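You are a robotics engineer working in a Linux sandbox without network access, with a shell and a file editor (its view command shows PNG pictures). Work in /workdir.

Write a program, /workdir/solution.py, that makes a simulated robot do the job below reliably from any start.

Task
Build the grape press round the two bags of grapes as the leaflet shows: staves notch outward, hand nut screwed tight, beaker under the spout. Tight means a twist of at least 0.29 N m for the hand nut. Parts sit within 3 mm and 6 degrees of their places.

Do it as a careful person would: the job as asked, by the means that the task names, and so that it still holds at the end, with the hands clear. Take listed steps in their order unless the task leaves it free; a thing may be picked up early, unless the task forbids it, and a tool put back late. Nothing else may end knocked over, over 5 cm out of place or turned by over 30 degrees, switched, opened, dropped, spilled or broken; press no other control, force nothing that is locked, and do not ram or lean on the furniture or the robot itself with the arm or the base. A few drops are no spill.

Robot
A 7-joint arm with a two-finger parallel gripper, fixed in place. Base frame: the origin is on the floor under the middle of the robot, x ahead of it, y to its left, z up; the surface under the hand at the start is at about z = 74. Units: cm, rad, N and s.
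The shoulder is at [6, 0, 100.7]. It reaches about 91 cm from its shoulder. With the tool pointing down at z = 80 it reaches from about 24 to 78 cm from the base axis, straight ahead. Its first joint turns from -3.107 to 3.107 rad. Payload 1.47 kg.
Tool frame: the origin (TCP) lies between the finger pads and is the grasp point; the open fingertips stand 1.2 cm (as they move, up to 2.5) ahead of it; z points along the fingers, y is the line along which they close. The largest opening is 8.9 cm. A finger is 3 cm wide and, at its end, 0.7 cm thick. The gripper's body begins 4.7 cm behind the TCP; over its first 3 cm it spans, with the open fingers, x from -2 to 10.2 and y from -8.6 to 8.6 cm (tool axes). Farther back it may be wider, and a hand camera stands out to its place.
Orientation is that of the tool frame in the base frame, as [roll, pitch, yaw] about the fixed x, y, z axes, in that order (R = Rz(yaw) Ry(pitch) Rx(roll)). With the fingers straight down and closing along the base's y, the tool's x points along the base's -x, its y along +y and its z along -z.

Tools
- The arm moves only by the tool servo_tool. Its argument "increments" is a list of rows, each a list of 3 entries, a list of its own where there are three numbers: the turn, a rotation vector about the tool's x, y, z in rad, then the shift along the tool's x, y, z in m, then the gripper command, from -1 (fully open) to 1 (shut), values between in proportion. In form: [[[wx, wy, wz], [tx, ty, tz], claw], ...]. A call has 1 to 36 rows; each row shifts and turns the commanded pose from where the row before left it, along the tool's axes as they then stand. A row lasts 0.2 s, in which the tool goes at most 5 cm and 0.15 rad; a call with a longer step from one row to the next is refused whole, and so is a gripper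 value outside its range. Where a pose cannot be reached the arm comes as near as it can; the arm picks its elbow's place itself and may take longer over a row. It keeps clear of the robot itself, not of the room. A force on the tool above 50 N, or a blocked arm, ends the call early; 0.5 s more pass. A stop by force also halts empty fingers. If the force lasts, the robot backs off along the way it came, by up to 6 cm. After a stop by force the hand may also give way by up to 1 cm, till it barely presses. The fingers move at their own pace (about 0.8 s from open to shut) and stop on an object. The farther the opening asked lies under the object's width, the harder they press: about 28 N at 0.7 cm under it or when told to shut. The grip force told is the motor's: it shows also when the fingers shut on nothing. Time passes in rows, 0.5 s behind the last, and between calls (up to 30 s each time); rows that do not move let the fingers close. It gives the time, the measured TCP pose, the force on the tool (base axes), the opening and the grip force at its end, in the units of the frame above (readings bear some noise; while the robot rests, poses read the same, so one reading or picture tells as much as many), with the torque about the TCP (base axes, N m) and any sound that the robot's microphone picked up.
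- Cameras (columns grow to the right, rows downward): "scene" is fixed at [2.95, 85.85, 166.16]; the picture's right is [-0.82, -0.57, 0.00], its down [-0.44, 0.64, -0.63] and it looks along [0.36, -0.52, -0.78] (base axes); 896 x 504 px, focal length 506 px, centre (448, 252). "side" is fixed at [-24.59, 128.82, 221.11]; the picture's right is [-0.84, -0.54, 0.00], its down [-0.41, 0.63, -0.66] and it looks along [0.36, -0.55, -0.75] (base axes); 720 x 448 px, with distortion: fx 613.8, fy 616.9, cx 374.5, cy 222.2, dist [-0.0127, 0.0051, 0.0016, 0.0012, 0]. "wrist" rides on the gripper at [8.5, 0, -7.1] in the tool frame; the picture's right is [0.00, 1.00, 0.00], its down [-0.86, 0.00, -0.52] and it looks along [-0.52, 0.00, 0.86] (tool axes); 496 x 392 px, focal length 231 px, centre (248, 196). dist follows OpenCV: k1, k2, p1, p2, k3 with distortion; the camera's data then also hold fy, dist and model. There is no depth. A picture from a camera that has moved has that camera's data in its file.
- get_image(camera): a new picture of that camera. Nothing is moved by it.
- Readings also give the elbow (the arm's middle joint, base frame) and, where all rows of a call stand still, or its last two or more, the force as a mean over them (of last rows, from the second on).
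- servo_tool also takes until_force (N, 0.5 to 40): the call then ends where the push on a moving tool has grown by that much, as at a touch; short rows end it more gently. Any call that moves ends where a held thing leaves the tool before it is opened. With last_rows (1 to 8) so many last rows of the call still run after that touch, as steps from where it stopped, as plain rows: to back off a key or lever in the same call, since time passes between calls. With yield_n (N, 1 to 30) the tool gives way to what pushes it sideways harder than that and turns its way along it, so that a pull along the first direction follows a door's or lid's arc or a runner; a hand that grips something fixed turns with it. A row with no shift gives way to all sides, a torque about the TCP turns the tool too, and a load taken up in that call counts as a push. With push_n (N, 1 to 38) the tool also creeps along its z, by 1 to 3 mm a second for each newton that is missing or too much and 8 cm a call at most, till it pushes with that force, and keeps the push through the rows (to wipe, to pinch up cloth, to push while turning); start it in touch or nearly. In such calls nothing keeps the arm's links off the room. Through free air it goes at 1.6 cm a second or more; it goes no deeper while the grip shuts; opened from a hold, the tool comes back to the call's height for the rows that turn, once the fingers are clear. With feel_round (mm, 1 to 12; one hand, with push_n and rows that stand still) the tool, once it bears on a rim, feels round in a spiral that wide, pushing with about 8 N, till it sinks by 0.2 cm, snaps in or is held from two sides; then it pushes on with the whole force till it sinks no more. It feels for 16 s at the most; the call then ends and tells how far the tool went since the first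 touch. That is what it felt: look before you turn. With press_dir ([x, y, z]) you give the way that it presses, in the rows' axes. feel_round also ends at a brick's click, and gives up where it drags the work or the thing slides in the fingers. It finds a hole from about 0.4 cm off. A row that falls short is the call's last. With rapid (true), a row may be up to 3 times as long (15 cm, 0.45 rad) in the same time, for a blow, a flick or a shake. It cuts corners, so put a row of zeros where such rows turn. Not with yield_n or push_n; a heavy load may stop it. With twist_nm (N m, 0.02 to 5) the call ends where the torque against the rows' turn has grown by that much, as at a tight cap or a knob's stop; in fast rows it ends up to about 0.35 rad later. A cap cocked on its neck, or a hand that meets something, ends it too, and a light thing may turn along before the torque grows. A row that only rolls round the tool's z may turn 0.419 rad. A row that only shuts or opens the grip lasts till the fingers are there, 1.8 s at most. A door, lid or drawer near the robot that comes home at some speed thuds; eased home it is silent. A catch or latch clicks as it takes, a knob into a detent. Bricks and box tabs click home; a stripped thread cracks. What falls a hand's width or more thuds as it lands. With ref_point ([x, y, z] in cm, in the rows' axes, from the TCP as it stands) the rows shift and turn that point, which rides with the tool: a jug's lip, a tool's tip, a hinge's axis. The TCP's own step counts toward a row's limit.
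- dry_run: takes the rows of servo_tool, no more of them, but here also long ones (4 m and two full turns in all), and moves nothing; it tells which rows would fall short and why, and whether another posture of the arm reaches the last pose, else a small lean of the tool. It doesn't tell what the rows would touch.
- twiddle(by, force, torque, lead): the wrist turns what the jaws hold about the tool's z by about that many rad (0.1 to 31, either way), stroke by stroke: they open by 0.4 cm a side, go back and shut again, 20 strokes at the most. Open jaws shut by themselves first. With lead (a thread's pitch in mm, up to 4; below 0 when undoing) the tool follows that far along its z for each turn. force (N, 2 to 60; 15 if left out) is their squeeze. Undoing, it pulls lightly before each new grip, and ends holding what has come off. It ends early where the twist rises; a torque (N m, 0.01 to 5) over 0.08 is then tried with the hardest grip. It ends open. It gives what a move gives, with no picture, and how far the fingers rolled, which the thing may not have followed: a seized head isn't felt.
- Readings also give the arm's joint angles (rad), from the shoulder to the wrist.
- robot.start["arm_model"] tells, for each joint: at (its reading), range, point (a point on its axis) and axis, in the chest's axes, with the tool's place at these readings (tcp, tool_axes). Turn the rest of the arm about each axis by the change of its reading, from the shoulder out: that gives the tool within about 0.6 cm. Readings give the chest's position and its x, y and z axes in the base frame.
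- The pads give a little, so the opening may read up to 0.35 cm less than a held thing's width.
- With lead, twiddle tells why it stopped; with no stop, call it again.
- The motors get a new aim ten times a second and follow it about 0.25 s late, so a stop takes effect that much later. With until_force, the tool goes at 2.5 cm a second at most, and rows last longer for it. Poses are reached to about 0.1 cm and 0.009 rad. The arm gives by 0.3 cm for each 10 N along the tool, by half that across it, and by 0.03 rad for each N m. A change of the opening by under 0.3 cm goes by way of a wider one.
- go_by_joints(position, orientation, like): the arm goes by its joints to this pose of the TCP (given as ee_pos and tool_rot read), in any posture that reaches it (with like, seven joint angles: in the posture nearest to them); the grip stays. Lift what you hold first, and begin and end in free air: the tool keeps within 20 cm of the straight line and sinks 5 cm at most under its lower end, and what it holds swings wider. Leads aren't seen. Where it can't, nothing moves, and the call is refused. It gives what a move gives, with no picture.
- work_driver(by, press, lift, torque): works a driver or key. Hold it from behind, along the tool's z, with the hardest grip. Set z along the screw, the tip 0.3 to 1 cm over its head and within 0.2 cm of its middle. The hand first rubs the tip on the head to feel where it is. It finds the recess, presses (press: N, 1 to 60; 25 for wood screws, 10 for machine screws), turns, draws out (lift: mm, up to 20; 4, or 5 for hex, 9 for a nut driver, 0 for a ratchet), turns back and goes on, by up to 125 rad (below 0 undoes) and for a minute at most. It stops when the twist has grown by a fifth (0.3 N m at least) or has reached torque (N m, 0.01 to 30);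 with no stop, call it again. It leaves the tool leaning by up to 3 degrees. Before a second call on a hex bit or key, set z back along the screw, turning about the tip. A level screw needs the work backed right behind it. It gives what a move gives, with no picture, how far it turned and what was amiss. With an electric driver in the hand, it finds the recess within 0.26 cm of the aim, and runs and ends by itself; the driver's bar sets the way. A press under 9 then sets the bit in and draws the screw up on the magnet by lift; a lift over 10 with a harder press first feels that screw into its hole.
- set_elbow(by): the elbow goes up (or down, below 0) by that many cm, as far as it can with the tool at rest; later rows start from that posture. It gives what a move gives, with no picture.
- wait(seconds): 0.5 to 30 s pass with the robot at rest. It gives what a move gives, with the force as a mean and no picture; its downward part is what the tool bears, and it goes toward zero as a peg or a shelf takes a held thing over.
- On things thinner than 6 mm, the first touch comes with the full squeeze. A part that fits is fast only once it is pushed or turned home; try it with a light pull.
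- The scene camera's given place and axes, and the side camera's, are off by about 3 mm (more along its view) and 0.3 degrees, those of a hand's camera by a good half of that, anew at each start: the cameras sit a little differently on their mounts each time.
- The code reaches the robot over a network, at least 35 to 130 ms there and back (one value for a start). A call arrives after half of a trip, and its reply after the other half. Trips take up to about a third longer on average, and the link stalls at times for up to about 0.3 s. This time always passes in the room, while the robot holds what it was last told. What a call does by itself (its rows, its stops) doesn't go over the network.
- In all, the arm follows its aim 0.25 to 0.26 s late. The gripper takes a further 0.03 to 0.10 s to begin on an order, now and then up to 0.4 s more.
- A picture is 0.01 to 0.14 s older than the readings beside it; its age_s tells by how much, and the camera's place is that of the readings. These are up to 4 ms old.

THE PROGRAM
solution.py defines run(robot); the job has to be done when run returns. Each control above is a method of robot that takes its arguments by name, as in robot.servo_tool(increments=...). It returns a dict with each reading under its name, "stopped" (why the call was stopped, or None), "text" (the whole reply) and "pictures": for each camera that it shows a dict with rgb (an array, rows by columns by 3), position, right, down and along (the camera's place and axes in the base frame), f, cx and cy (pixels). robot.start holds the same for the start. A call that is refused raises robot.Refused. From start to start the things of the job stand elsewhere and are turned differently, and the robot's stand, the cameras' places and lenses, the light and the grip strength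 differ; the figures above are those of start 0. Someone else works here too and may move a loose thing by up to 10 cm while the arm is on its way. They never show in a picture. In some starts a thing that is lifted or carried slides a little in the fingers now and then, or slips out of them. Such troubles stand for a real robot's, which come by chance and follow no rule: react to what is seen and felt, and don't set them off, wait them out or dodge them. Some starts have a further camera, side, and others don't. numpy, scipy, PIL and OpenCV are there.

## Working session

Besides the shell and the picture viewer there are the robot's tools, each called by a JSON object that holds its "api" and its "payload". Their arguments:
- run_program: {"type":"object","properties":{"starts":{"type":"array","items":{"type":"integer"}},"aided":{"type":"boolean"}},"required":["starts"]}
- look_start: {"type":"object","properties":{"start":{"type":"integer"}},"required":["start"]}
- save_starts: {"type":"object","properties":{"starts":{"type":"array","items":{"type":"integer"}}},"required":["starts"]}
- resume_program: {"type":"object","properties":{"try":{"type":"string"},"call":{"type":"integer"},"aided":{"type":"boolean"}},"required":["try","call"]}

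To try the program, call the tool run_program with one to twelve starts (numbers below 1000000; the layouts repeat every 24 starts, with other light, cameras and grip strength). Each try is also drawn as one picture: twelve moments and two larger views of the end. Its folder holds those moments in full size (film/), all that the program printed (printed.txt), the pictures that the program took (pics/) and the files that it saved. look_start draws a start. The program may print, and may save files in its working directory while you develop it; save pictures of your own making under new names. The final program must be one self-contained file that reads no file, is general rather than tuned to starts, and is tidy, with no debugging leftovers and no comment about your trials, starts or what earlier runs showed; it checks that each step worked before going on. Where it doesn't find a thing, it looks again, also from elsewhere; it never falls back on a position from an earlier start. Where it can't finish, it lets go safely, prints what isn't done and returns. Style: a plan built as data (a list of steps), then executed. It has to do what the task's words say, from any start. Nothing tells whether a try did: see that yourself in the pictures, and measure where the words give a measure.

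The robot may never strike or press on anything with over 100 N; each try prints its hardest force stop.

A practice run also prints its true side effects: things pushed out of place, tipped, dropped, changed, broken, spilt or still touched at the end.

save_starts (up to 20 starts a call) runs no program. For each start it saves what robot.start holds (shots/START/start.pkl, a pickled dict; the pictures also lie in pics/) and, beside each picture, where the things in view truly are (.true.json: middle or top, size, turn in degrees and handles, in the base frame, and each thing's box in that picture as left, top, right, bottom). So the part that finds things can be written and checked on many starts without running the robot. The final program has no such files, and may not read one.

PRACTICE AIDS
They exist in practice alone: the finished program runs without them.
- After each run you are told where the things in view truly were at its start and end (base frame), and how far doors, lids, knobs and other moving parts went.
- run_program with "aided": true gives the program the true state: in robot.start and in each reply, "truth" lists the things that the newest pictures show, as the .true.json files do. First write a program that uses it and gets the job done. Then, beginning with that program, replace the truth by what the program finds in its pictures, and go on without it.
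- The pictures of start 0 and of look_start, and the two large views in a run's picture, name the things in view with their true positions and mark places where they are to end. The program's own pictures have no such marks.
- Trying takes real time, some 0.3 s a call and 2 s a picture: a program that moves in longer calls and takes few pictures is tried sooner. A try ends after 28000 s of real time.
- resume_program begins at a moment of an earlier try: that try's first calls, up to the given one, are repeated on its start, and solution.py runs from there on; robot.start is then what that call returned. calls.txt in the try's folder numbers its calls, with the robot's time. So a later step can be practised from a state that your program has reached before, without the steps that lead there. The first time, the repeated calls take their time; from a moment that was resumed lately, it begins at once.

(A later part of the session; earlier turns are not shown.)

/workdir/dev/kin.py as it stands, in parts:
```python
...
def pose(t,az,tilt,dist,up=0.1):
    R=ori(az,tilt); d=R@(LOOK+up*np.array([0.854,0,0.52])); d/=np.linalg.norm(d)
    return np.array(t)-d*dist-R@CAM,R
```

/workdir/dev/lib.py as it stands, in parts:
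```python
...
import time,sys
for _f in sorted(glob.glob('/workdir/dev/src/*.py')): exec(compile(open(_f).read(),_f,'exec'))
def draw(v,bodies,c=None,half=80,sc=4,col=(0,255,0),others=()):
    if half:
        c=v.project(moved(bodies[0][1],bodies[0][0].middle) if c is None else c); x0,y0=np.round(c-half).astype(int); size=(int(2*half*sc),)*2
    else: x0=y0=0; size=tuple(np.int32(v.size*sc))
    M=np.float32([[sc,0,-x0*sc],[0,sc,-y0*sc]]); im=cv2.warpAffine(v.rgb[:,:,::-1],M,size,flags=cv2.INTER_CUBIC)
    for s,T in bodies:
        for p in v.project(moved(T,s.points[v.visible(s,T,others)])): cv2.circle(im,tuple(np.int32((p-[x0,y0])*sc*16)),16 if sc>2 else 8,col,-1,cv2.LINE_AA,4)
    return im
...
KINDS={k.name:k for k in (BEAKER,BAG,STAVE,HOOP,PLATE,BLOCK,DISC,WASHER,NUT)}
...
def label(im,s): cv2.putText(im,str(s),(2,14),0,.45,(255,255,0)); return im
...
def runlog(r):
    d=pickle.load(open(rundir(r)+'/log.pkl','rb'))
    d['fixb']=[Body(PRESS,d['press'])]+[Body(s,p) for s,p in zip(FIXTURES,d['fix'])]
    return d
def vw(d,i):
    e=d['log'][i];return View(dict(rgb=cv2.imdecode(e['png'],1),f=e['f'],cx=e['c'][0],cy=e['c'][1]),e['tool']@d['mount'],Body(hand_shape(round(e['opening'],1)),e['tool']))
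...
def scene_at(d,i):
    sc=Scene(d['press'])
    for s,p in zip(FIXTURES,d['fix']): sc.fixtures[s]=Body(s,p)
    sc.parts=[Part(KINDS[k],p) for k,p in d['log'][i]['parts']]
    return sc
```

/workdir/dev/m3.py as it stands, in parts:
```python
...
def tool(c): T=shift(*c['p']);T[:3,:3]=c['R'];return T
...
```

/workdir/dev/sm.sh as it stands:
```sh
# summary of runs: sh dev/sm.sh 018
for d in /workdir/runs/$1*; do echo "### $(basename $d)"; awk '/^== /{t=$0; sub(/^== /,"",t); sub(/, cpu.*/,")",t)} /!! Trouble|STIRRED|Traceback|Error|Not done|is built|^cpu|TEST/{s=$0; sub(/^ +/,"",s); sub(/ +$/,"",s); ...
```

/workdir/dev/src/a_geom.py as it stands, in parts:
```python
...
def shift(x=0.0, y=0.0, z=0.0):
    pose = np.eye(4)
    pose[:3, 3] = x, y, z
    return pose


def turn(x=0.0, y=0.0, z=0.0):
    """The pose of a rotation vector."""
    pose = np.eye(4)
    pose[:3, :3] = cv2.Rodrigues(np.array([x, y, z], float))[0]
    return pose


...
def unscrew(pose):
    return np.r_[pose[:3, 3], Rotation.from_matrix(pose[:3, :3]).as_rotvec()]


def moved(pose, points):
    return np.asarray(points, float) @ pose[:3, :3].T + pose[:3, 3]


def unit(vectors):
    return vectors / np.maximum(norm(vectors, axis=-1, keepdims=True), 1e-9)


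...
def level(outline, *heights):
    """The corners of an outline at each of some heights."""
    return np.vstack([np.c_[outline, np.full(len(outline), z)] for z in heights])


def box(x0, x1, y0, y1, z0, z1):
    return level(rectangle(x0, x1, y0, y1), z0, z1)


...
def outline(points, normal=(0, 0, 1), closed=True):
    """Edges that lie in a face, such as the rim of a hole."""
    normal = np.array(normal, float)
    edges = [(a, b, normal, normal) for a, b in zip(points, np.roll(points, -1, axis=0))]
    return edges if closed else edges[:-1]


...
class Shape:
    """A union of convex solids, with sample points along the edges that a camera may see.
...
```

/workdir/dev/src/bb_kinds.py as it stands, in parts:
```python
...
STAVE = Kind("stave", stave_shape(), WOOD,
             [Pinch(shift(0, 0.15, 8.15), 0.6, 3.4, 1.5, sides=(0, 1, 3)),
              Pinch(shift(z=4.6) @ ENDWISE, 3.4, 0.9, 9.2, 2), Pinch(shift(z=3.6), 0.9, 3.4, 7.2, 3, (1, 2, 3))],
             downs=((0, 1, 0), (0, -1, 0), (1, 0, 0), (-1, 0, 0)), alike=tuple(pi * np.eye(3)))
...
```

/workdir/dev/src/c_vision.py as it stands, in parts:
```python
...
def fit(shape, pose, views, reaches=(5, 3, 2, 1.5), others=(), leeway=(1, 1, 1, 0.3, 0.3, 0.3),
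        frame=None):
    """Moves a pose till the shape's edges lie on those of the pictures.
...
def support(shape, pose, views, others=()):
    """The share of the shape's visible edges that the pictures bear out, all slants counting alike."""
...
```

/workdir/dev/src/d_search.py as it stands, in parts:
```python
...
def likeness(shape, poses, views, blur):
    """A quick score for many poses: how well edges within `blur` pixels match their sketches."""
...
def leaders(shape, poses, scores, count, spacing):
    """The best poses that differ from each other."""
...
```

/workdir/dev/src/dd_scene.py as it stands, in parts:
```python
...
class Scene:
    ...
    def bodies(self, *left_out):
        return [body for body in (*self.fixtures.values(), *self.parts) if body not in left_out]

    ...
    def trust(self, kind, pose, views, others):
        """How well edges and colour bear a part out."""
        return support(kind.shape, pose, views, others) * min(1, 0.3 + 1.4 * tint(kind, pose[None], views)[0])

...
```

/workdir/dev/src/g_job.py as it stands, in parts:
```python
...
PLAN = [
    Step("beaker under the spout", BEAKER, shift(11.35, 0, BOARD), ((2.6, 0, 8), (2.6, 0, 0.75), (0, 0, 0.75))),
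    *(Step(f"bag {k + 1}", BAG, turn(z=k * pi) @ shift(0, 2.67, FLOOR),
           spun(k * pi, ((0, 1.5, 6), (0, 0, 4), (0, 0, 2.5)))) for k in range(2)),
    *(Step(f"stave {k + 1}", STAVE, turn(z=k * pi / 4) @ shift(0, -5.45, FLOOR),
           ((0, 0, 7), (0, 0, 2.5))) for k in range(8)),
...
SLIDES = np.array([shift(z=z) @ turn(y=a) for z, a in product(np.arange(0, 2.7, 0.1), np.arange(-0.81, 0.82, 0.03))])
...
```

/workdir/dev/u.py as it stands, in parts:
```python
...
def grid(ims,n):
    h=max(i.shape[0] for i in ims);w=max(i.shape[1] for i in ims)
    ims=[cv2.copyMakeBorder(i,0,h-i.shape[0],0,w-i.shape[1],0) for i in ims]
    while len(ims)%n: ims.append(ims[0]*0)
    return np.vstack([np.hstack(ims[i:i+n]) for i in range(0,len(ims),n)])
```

```bash
cd /workdir; grep -l dist shots/*/pics/*wrist.json shots/*/pics/*scene.json runs/00[89]*/pics/*wrist.json 2>/dev/null | wc -l; ls runs/018_start42 runs/018_start42/pics | head -12; cd dev; cat > t14.py <<'E'
from lib import *
for r in sys.argv[1:]:
    d=runlog(r);L=d['log'];ims=[]
    for i in range(12,len(L)):
        if L[i]['fits'] and L[i-1]['fits'] and not L[i]['load'] and L[i]['fits'][-1][1] is L[i-1]['fits'][-1][1]:
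            k,P=L[i]['fits'][-1];K=KINDS[k];G=[d['press']@s.place for s in PLAN if s.kind is K];G=min(G,key=lambda g:norm(moved(g-P,K.shape.middle)))
            if norm(moved(G-P,K.shape.middle))>1.5: continue
            V=[vw(d,i-1),vw(d,i)];sc=scene_at(d,i);tp=min([p for p in sc.parts if p.kind.name==k],key=lambda p:norm(p.pose[:3,3]-P[:3,3]));o=sc.bodies(tp)
            Q=fit(K.shape,G,V,(3,2,1.5),o);R=fit(K.shape,G,V,(3,2,1.5),o,(.02,.02,.01,.004,.004,.01),shift(*moved(G,K.shape.middle)))
            f=lambda X:'%s %.2f'%((moved(X-G,K.shape.middle)@d['press'][:3,:3]).round(2),sc.trust(K,X,V,o))
            ang=np.degrees(np.arccos(unit(V[0].eye-tp.middle)@unit(V[1].eye-tp.middle)))
            print(i,k[:5],'ang%.0f'%ang,'goal %.2f'%sc.trust(K,G,V,o),'| run',f(P),'| free',f(Q),'| stiff',f(R))
E
export OMP_NUM_THREADS=1 OPENBLAS_NUM_THREADS=1; python t14.py 018_start42 018_start29 | tr -s ' '; python -c "
from lib import *
d=runlog('018_start42');print([i for i,e in enumerate(d['log']) if e['fits'] and e['fits'][-1][0]=='stave' and not e['load'] and abs((inv(d['press'])@e['fits'][-1][1])[1,3]-5.47)<.1])"
```

```text
0
runs/018_start42:
calls.txt
film
film.png
log.pkl
pics
printed.txt
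solution.py

runs/018_start42/pics:
000_scene.json
000_scene.png
24 beake ang42 goal 0.58 | run [0.04 0.06 0. ] 0.63 | free [0.05 0.06 0.07] 0.64 | stiff [0.02 0.02 0. ] 0.62
32 bag ang55 goal 0.45 | run [-0.08 0.1 0.13] 0.75 | free [-0.08 0.1 0.13] 0.75 | stiff [ 0. 0.02 -0. ] 0.51
40 bag ang51 goal 0.60 | run [-0.08 -0.08 0.14] 0.81 | free [-0.08 -0.08 0.14] 0.81 | stiff [-0. -0.02 -0. ] 0.65
49 bag ang59 goal 0.51 | run [-0.24 0.02 0.05] 0.65 | free [-0.19 0.03 0.03] 0.68 | stiff [-0. 0.01 -0. ] 0.52
51 stave ang52 goal 0.61 | run [0. 0.03 0.09] 0.67 | free [0. 0.03 0.09] 0.67 | stiff [0. 0.01 0. ] 0.62
59 stave ang53 goal 0.60 | run [ 0.03 -0. -0.01] 0.61 | free [ 0.03 -0. -0.01] 0.62 | stiff [ 0.01 -0.01 -0. ] 0.61
69 bag ang59 goal 0.47 | run [-0.1 0.05 -0.1 ] 0.69 | free [-0.1 0.05 -0.1 ] 0.69 | stiff [-0. 0.01 -0. ] 0.49
71 stave ang54 goal 0.54 | run [-0.01 0.08 0. ] 0.58 | free [-0.03 0.07 -0. ] 0.59 | stiff [-0. 0. 0.] 0.54
81 stave ang50 goal 0.59 | run [0.12 0.04 0.03] 0.59 | free [0.13 0.04 0.03] 0.59 | stiff [0.01 0.01 0. ] 0.61
89 stave ang51 goal 0.62 | run [0.2 0.04 0.18] 0.62 | free [0.13 0.02 0.07] 0.64 | stiff [ 0. -0. -0.] 0.63
95 stave ang51 goal 0.59 | run [0.26 0.03 0.26] 0.60 | free [ 0.08 -0.01 0.1 ] 0.64 | stiff [ 0.01 -0. 0. ] 0.60
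102 stave ang52 goal 0.63 | run [0.15 0.02 0.1 ] 0.63 | free [ 0.06 -0. 0.05] 0.63 | stiff [ 0. -0. 0.] 0.63
110 stave ang51 goal 0.61 | run [-0.07 -0.02 -0.04] 0.60 | free [-0.07 -0.02 -0.05] 0.60 | stiff [0. 0. 0.] 0.62
118 stave ang54 goal 0.60 | run [0.04 0.06 0.02] 0.64 | free [0.04 0.05 0.03] 0.68 | stiff [0.02 0.01 0. ] 0.64
126 stave ang56 goal 0.63 | run [0.07 0.03 0.06] 0.70 | free [0.07 0.03 0.06] 0.70 | stiff [0.01 0.01 0. ] 0.66
134 hoop ang53 goal 0.59 | run [-0.01 0.02 -0.1 ] 0.61 | free [-0.01 0.02 -0.1 ] 0.61 | stiff [-0.01 0. -0. ] 0.54
143 half ang53 goal 0.71 | run [ 0.03 -0.04 0.08] 0.72 | free [ 0.03 -0.04 0.08] 0.72 | stiff [-0. -0.02 0. ] 0.71
151 half ang50 goal 0.66 | run [-0.03 -0.03 0.07] 0.70 | free [-0.02 -0.02 0.07] 0.70 | stiff [ 0. -0.04 0. ] 0.69
159 block ang42 goal 0.71 | run [-0.08 0.08 -0.03] 0.82 | free [-0.08 0.08 -0.03] 0.83 | stiff [-0.02 0.01 0. ] 0.76
167 block ang50 goal 0.64 | run [-0. 0.08 0.06] 0.71 | free [-0. 0.07 0.07] 0.71 | stiff [-0.01 0.01 0. ] 0.65
175 disc ang53 goal 0.64 | run [ 0.05 -0.05 0.06] 0.73 | free [ 0.06 -0.04 0.05] 0.71 | stiff [ 0.01 -0.02 -0. ] 0.67
183 beake ang39 goal 0.57 | run [0.07 0.06 0. ] 0.66 | free [0.06 0.07 0.04] 0.66 | stiff [0.03 0.02 0. ] 0.63
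185 washe ang51 goal 0.71 | run [0.01 0.08 0.07] 0.79 | free [0.01 0.08 0.07] 0.79 | stiff [0.01 0.01 0. ] 0.72
193 hand ang52 goal 0.36 | run [ 0.01 -0.06 0.1 ] 0.58 | free [-0.03 0.09 0.01] 0.42 | stiff [ 0. -0. -0.] 0.36
18 beake ang42 goal 0.73 | run [0.06 0.01 0.01] 0.76 | free [0.06 0. 0.09] 0.80 | stiff [0.03 0.01 0. ] 0.76
26 bag ang60 goal 0.63 | run [0.11 0.04 0.11] 0.74 | free [0.09 0.08 0.01] 0.79 | stiff [-0. 0.02 0. ] 0.65
32 bag ang51 goal 0.60 | run [-0.16 -0. 0.13] 0.75 | free [-0.14 0. 0.11] 0.73 | stiff [-0.01 -0. -0. ] 0.63
40 bag ang53 goal 0.62 | run [-0.07 -0.27 0.34] 0.68 | free [ 0.19 -0.03 0.01] 0.86 | stiff [ 0.01 -0.01 0. ] 0.64
45 bag ang55 goal 0.61 | run [-0.1 -0.2 0.3] 0.73 | free [ 0.2 -0.03 0. ] 0.86 | stiff [ 0.01 -0.02 0. ] 0.65
71 bag ang53 goal 0.48 | run [ 0.09 -0.1 0. ] 0.85 | free [ 0.09 -0.1 0. ] 0.85 | stiff [ 0.01 -0.05 -0. ] 0.69
80 stave ang56 goal 0.70 | run [0. 0.03 0.72] 0.48 | free [-0.01 0.02 0.02] 0.70 | stiff [-0.01 0.01 0. ] 0.71
82 bag ang52 goal 0.54 | run [0.03 0.11 0.09] 0.84 | free [0.03 0.1 0.09] 0.84 | stiff [ 0. 0.03 -0. ] 0.61
84 stave ang53 goal 0.67 | run [0.04 0.06 0.74] 0.46 | free [-0.02 0.02 0.12] 0.68 | stiff [-0. 0.02 0. ] 0.69
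[88, 89, 94, 95, 101, 102]
```

```bash
cd /workdir; grep -h -B2 -E 'left the tool' runs/01[46]_start*/printed.txt | grep -v PIC | cut -c1-170; grep -h -E '^    found' runs/016_start29/printed.txt | tail -n +13;  grep -h -E '^    found' runs/016_start39/printed.txt | tail -n +13; echo slides; grep -h 'held: change' runs/016_start{29,39,36}/printed.txt runs/018_start{29,33,42}/printed.txt | tr -d '[],' | awk '($5>0.25||$7>0.08||$7<-0.08){print $3,$5,$7,substr($9,1,4),$(NF-2)}' | tr '\n' ';'
```

```text
    held: change [0.008, -0.004, 0.037, 0.0, 0.012, 0.003] [0.65 0.65] [25.96 -10.03 5.19] u-6,-13 y90.1
  #143 go_by  t264 L[26.00 -10.00 23.66] u-6,-13 y90.1 F[-0.9  0.1  0.7] o3.59  {'heard': 'thud'}
  #144 go_by  t266 L[18.08 -6.68 24.04] u28,-21 y120.2 F[-5.2 12.5 -3.2] o0.0 STOP the held thing left the tool 
--
    held: change [-0.004, 0.003, 0.024, 0.002, 0.028, -0.0] [0.71 0.71] [0.13 -15.51 3.92] u19,-20 y133.3
  #572 go_by  t1008 L[0.13 -15.49 20.55] u23,-19 y133.3 F[ 0.4 -0.7 -0.2] o0.0 STOP the held thing left the tool {'heard': 'thud'}
--
    held: change [-0.004, 0.004, -0.037, -0.0, 0.002, 0.0] [0.83 0.83] [11.07 -13.20 4.02] u-0,-2 y-98.1
  #644 go_by  t1128 L[11.09 -13.22 16.55] u-0,-2 y-98.1 F[ 0.6  1.  -0.4] o2.79  
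  #645 go_by  t1130 L[2.99 -3.44 21.95] u-10,8 y-71.0 F[-1. -1. -2.] o0.0 STOP the held thing left the tool {'heard': 'thud'}
--
  #228 servo10 u6 t398 T[-28.49 -6.64 11.27] u-261,15v y176.6 F[ 0.7 -0.2  0.1] o2.19  
  #229 servo3  t400 T[-28.48 -6.64 11.29] u-261,15v y176.6 F[-0.3 -0.2  0.7] o0.61  
  #230 servo9 u12 t402 L[-29.09 -6.89 4.53] u-0,-2 y-3.4 F[-0.3 -0.7 -0.1] o0.04 STOP stopped in row 9: the held thing left the tool 
    found bag [26.08 -10.07 1.11] u-0,0 y97.3 0.79
    found disc [5.83 -12.42 0.00] u-0,-0 y95.8 0.84
    found washer [4.39 -5.47 1.14] u62,-149 y83.0 0.38
    found staves 1
    found block [4.96 -17.21 -0.00] u-0,-0 y-55.8 0.83
slides
-0.324 1.311 0.054 0.11 8.51;-0.135 0.476 0.031 0.5 9.22;0.088 0.355 0.288 0.57 14.17;-0.026 -0.045 -0.271 0.55 14.64;0.174 0.639 -0.004 0.05 13.59;0.017 0.262 -0.022 0.71 18.67;-0.201 0.718 0.152 0.45 13.18;-0.078 0.277 -0.005 0.68 13.91;-0.052 0.159 0.322 0.70 14.61;-0.005 -0.194 0.312 0.74 14.87;0.073 0.168 0.325 0.79 14.83;0.584 0.776 0.552 0.54 14.73;-0.108 0.572 0.215 0.55 14.18;-0.003 0.098 -0.138 0.57 14.22;-0.001 0.004 -0.099 0.64 4.19;
```

```bash
cd /workdir/dev; cat > t15.py <<'E'
from lib import *
ims=[]
for r in sys.argv[1:]:
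    d=runlog(r);L=d['log'];rows=[]
    for i,e in enumerate(L):
        if not e['load']: g=None;continue
        k,P=e['load'][0]
        if g is None: g=P
        if k!='stave': continue
        v=vw(d,i);sc=scene_at(d,i);o=sc.bodies();tool=e['tool'];S=STAVE.shape
        pads=tool@shift(z=1.5)@turn(y=np.arctan2(-tool[2,0],-tool[2,2]));G=tool@g
        poses=pads@SLIDES@inv(pads)@G
        poses=[G,*leaders(S,poses,likeness(S,poses,[v],3),8,.5)]
        poses=[fit(S,p,[v],(5,3,2,1.5),o,(.02,.02,.1,.01,.03,.01),pads) for p in poses]
        sco=np.array([support(S,p,[v],o) for p in poses]);ch=[unscrew(inv(pads)@p@inv(G)@pads)[[2,4]] for p in poses];b=sco.argmax()
        rows.append('#%d z%.0f %.2f(%.2f,%.2f)'%(i,G[2,3]-74,sco[0],*ch[0])+(' R%.2f(%.2f,%.2f)'%(sco[b],*ch[b]) if sco[b]>1.1*sco[0] else ''))
        if sco[b]>1.3*sco[0] or abs(ch[0][1])>.04: ims.append(label(draw(v,[(S,G)],half=70,sc=2.2),f'{r[-2:]} {i}'))
    print(r,'; '.join(rows))
cv2.imwrite('../v/a.png',grid(ims[:10],5))
E
python t15.py 018_start42 018_start33 018_start26
```

```text
018_start42 #44 z5 0.43(0.01,-0.02) R0.56(0.21,-0.04); #45 z14 0.70(-0.04,0.00); #46 z14 0.70(-0.05,0.00); #47 z10 0.71(-0.04,-0.00); #55 z5 0.54(0.02,0.00) R0.61(0.49,0.11); #56 z14 0.71(0.01,0.01); #57 z10 0.73(-0.00,0.01); #63 z5 0.67(-0.02,-0.01); #64 z14 0.78(-0.04,-0.00); #65 z10 0.80(-0.04,-0.01); #75 z5 0.59(0.03,-0.01); #76 z14 0.65(0.01,-0.01); #77 z10 0.70(0.00,-0.01); #85 z5 0.44(0.01,0.00); #86 z14 0.55(-0.00,-0.00); #87 z10 0.58(0.00,-0.01); #91 z14 0.53(0.04,0.03); #92 z14 0.53(0.05,0.03) R0.60(0.45,0.33); #93 z10 0.68(0.04,0.03); #97 z15 0.23(0.00,0.00) R0.55(0.58,0.21); #98 z15 0.12(-0.00,0.01) R0.60(0.40,0.07); #99 z15 0.26(-0.01,-0.00) R0.63(0.57,0.20); #100 z10 0.43(-0.01,0.00) R0.57(0.59,0.10); #106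 z5 0.41(0.01,0.00); #107 z14 0.61(0.00,0.00); #108 z10 0.55(0.03,-0.00); #114 z5 0.53(0.07,0.02) R0.59(-0.03,0.15); #115 z14 0.67(0.06,0.02); #116 z10 0.62(0.06,0.02); #122 z5 0.47(0.02,-0.00) R0.56(0.40,0.12); #123 z14 0.68(-0.01,-0.00); #124 z10 0.53(-0.00,-0.00)
018_start33 #48 z5 0.51(0.01,-0.02); #49 z14 0.68(-0.00,-0.01); #50 z10 0.73(-0.01,-0.01); #56 z5 0.75(0.00,0.01); #57 z14 0.83(-0.00,0.01); #58 z10 0.78(0.01,0.01); #64 z5 0.73(-0.04,-0.01); #65 z14 0.90(-0.03,-0.00); #66 z10 0.91(-0.03,-0.01); #72 z5 0.82(0.02,-0.02); #73 z14 0.77(-0.00,-0.01); #74 z10 0.81(-0.00,-0.01); #80 z5 0.58(-0.01,0.00); #81 z14 0.58(-0.01,0.00) R0.67(0.11,0.11); #82 z10 0.58(-0.01,-0.00); #88 z5 0.56(0.00,0.01); #89 z14 0.69(-0.00,0.01); #90 z10 0.58(-0.01,0.01); #96 z5 0.65(-0.00,0.02); #97 z14 0.81(-0.02,0.02); #98 z10 0.70(-0.01,0.02); #104 z5 0.73(-0.01,0.00); #105 z14 0.74(-0.02,0.00); #106 z10 0.62(-0.02,0.00)
018_start26 #40 z5 0.11(-0.00,-0.01) R0.59(0.39,0.51); #41 z5 0.10(-0.00,-0.01) R0.59(0.39,0.51); #42 z5 0.10(-0.00,-0.01) R0.60(0.28,0.45); #43 z5 0.10(-0.00,-0.01) R0.59(0.43,0.54); #44 z5 0.10(-0.00,-0.01) R0.59(0.43,0.54); #45 z5 0.10(-0.00,-0.01) R0.59(0.43,0.54); #46 z5 0.10(-0.00,-0.00) R0.60(0.28,0.44); #47 z5 0.10(-0.00,-0.01) R0.53(0.39,0.47); #48 z5 0.10(-0.00,-0.00) R0.52(0.39,0.47); #49 z5 0.10(-0.00,-0.00) R0.59(0.43,0.54); #50 z5 0.10(-0.00,-0.00) R0.59(0.43,0.54); #51 z5 0.10(-0.00,-0.00) R0.51(0.39,0.47); #52 z5 0.10(-0.00,-0.00) R0.59(0.43,0.54); #53 z5 0.10(-0.00,-0.00) R0.50(0.00,-0.06); #54 z5 0.10(-0.00,-0.00) R0.59(0.43,0.54); #55 z5 0.10(-0.00,-0.00) R0.59(0.43,0.54); #56 z5 0.10(-0.00,-0.01) R0.50(0.00,-0.06); #57 z5 0.10(-0.00,-0.01) R0.50(0.40,0.47); #58 z5 0.10(-0.00,-0.01) R0.49(0.00,-0.06)
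```

View /workdir/v/a.png

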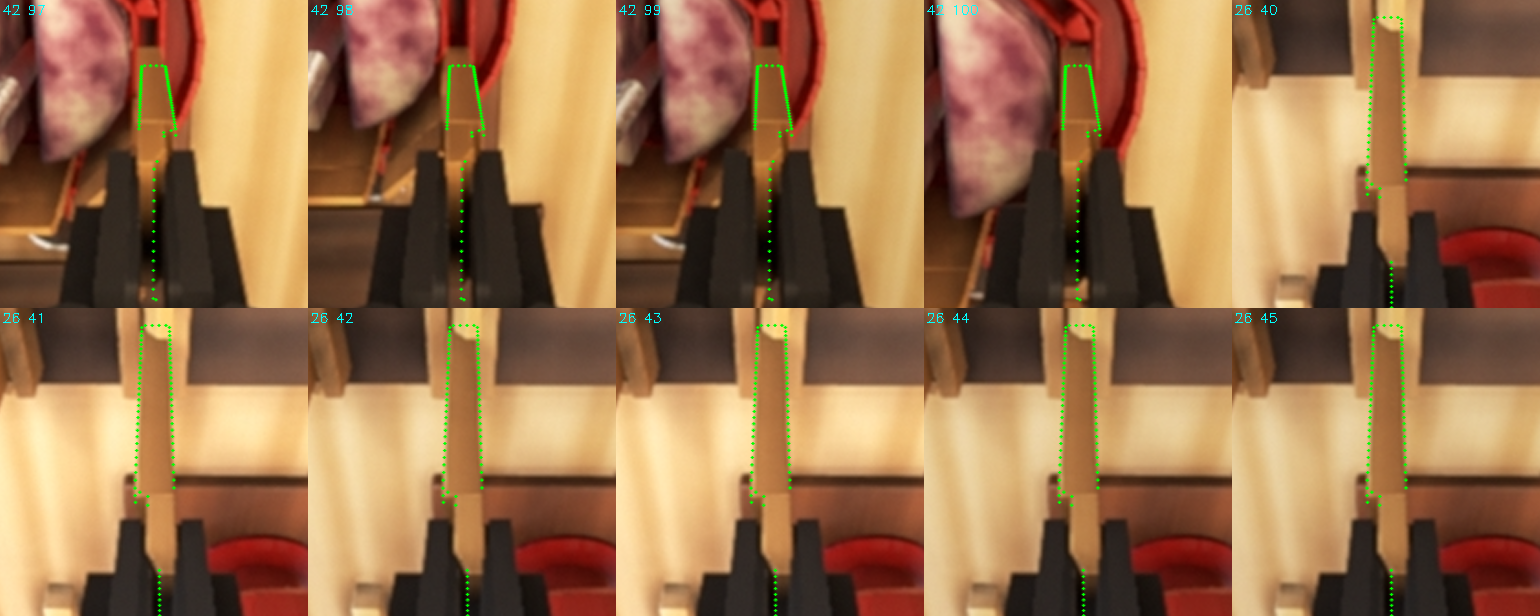

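```bash
cd /workdir/dev; cat > ed.py <<'E'
def ed(f,*pairs):
    p='/workdir/dev/src/'+f+'.py' if '.' not in f else '/workdir/dev/'+f;s=open(p).read()
    for a,b in zip(pairs[::2],pairs[1::2]):
        if isinstance(a,tuple):
            i=s.index(a[0]);j=s.index(a[1],i+1) if a[1] else len(s);s=s[:i]+b+s[j:]
        else:
            assert s.count(a)==1,(s.count(a),a);s=s.replace(a,b)
    open(p,'w').write(s)
E
python - <<'E'
from ed import ed
ed('b_models','''    return Shape([box(-1.7, 1.7, -0.45, 0.45, 0, 7.2), tenon], step=0.25)''',
'''    seams = [edge for side in (-1, 1)
             for edge in outline(level([(side * 1.7, -0.15), (side * 1.7, 0.45)], 7.2), (side, 0, 0), False)]
    return Shape([box(-1.7, 1.7, -0.45, 0.45, 0, 7.2), tenon], seams, step=0.25)''')
E
python t15.py 018_start42 018_start33 | tr ';' '\n' | grep -E 'R|^018' | tr '\n' ';'
```

```text
018_start42 #44 z5 0.58(0.06,-0.02); #55 z5 0.54(0.02,0.00) R0.63(0.17,-0.00); #97 z15 0.20(0.00,0.00) R0.58(0.34,0.22); #98 z15 0.10(-0.00,0.01) R0.59(0.27,0.41); #99 z15 0.22(-0.01,-0.00) R0.67(0.40,0.20); #100 z10 0.36(-0.01,0.00) R0.55(0.39,0.11);018_start33 #48 z5 0.58(0.02,-0.02);
```

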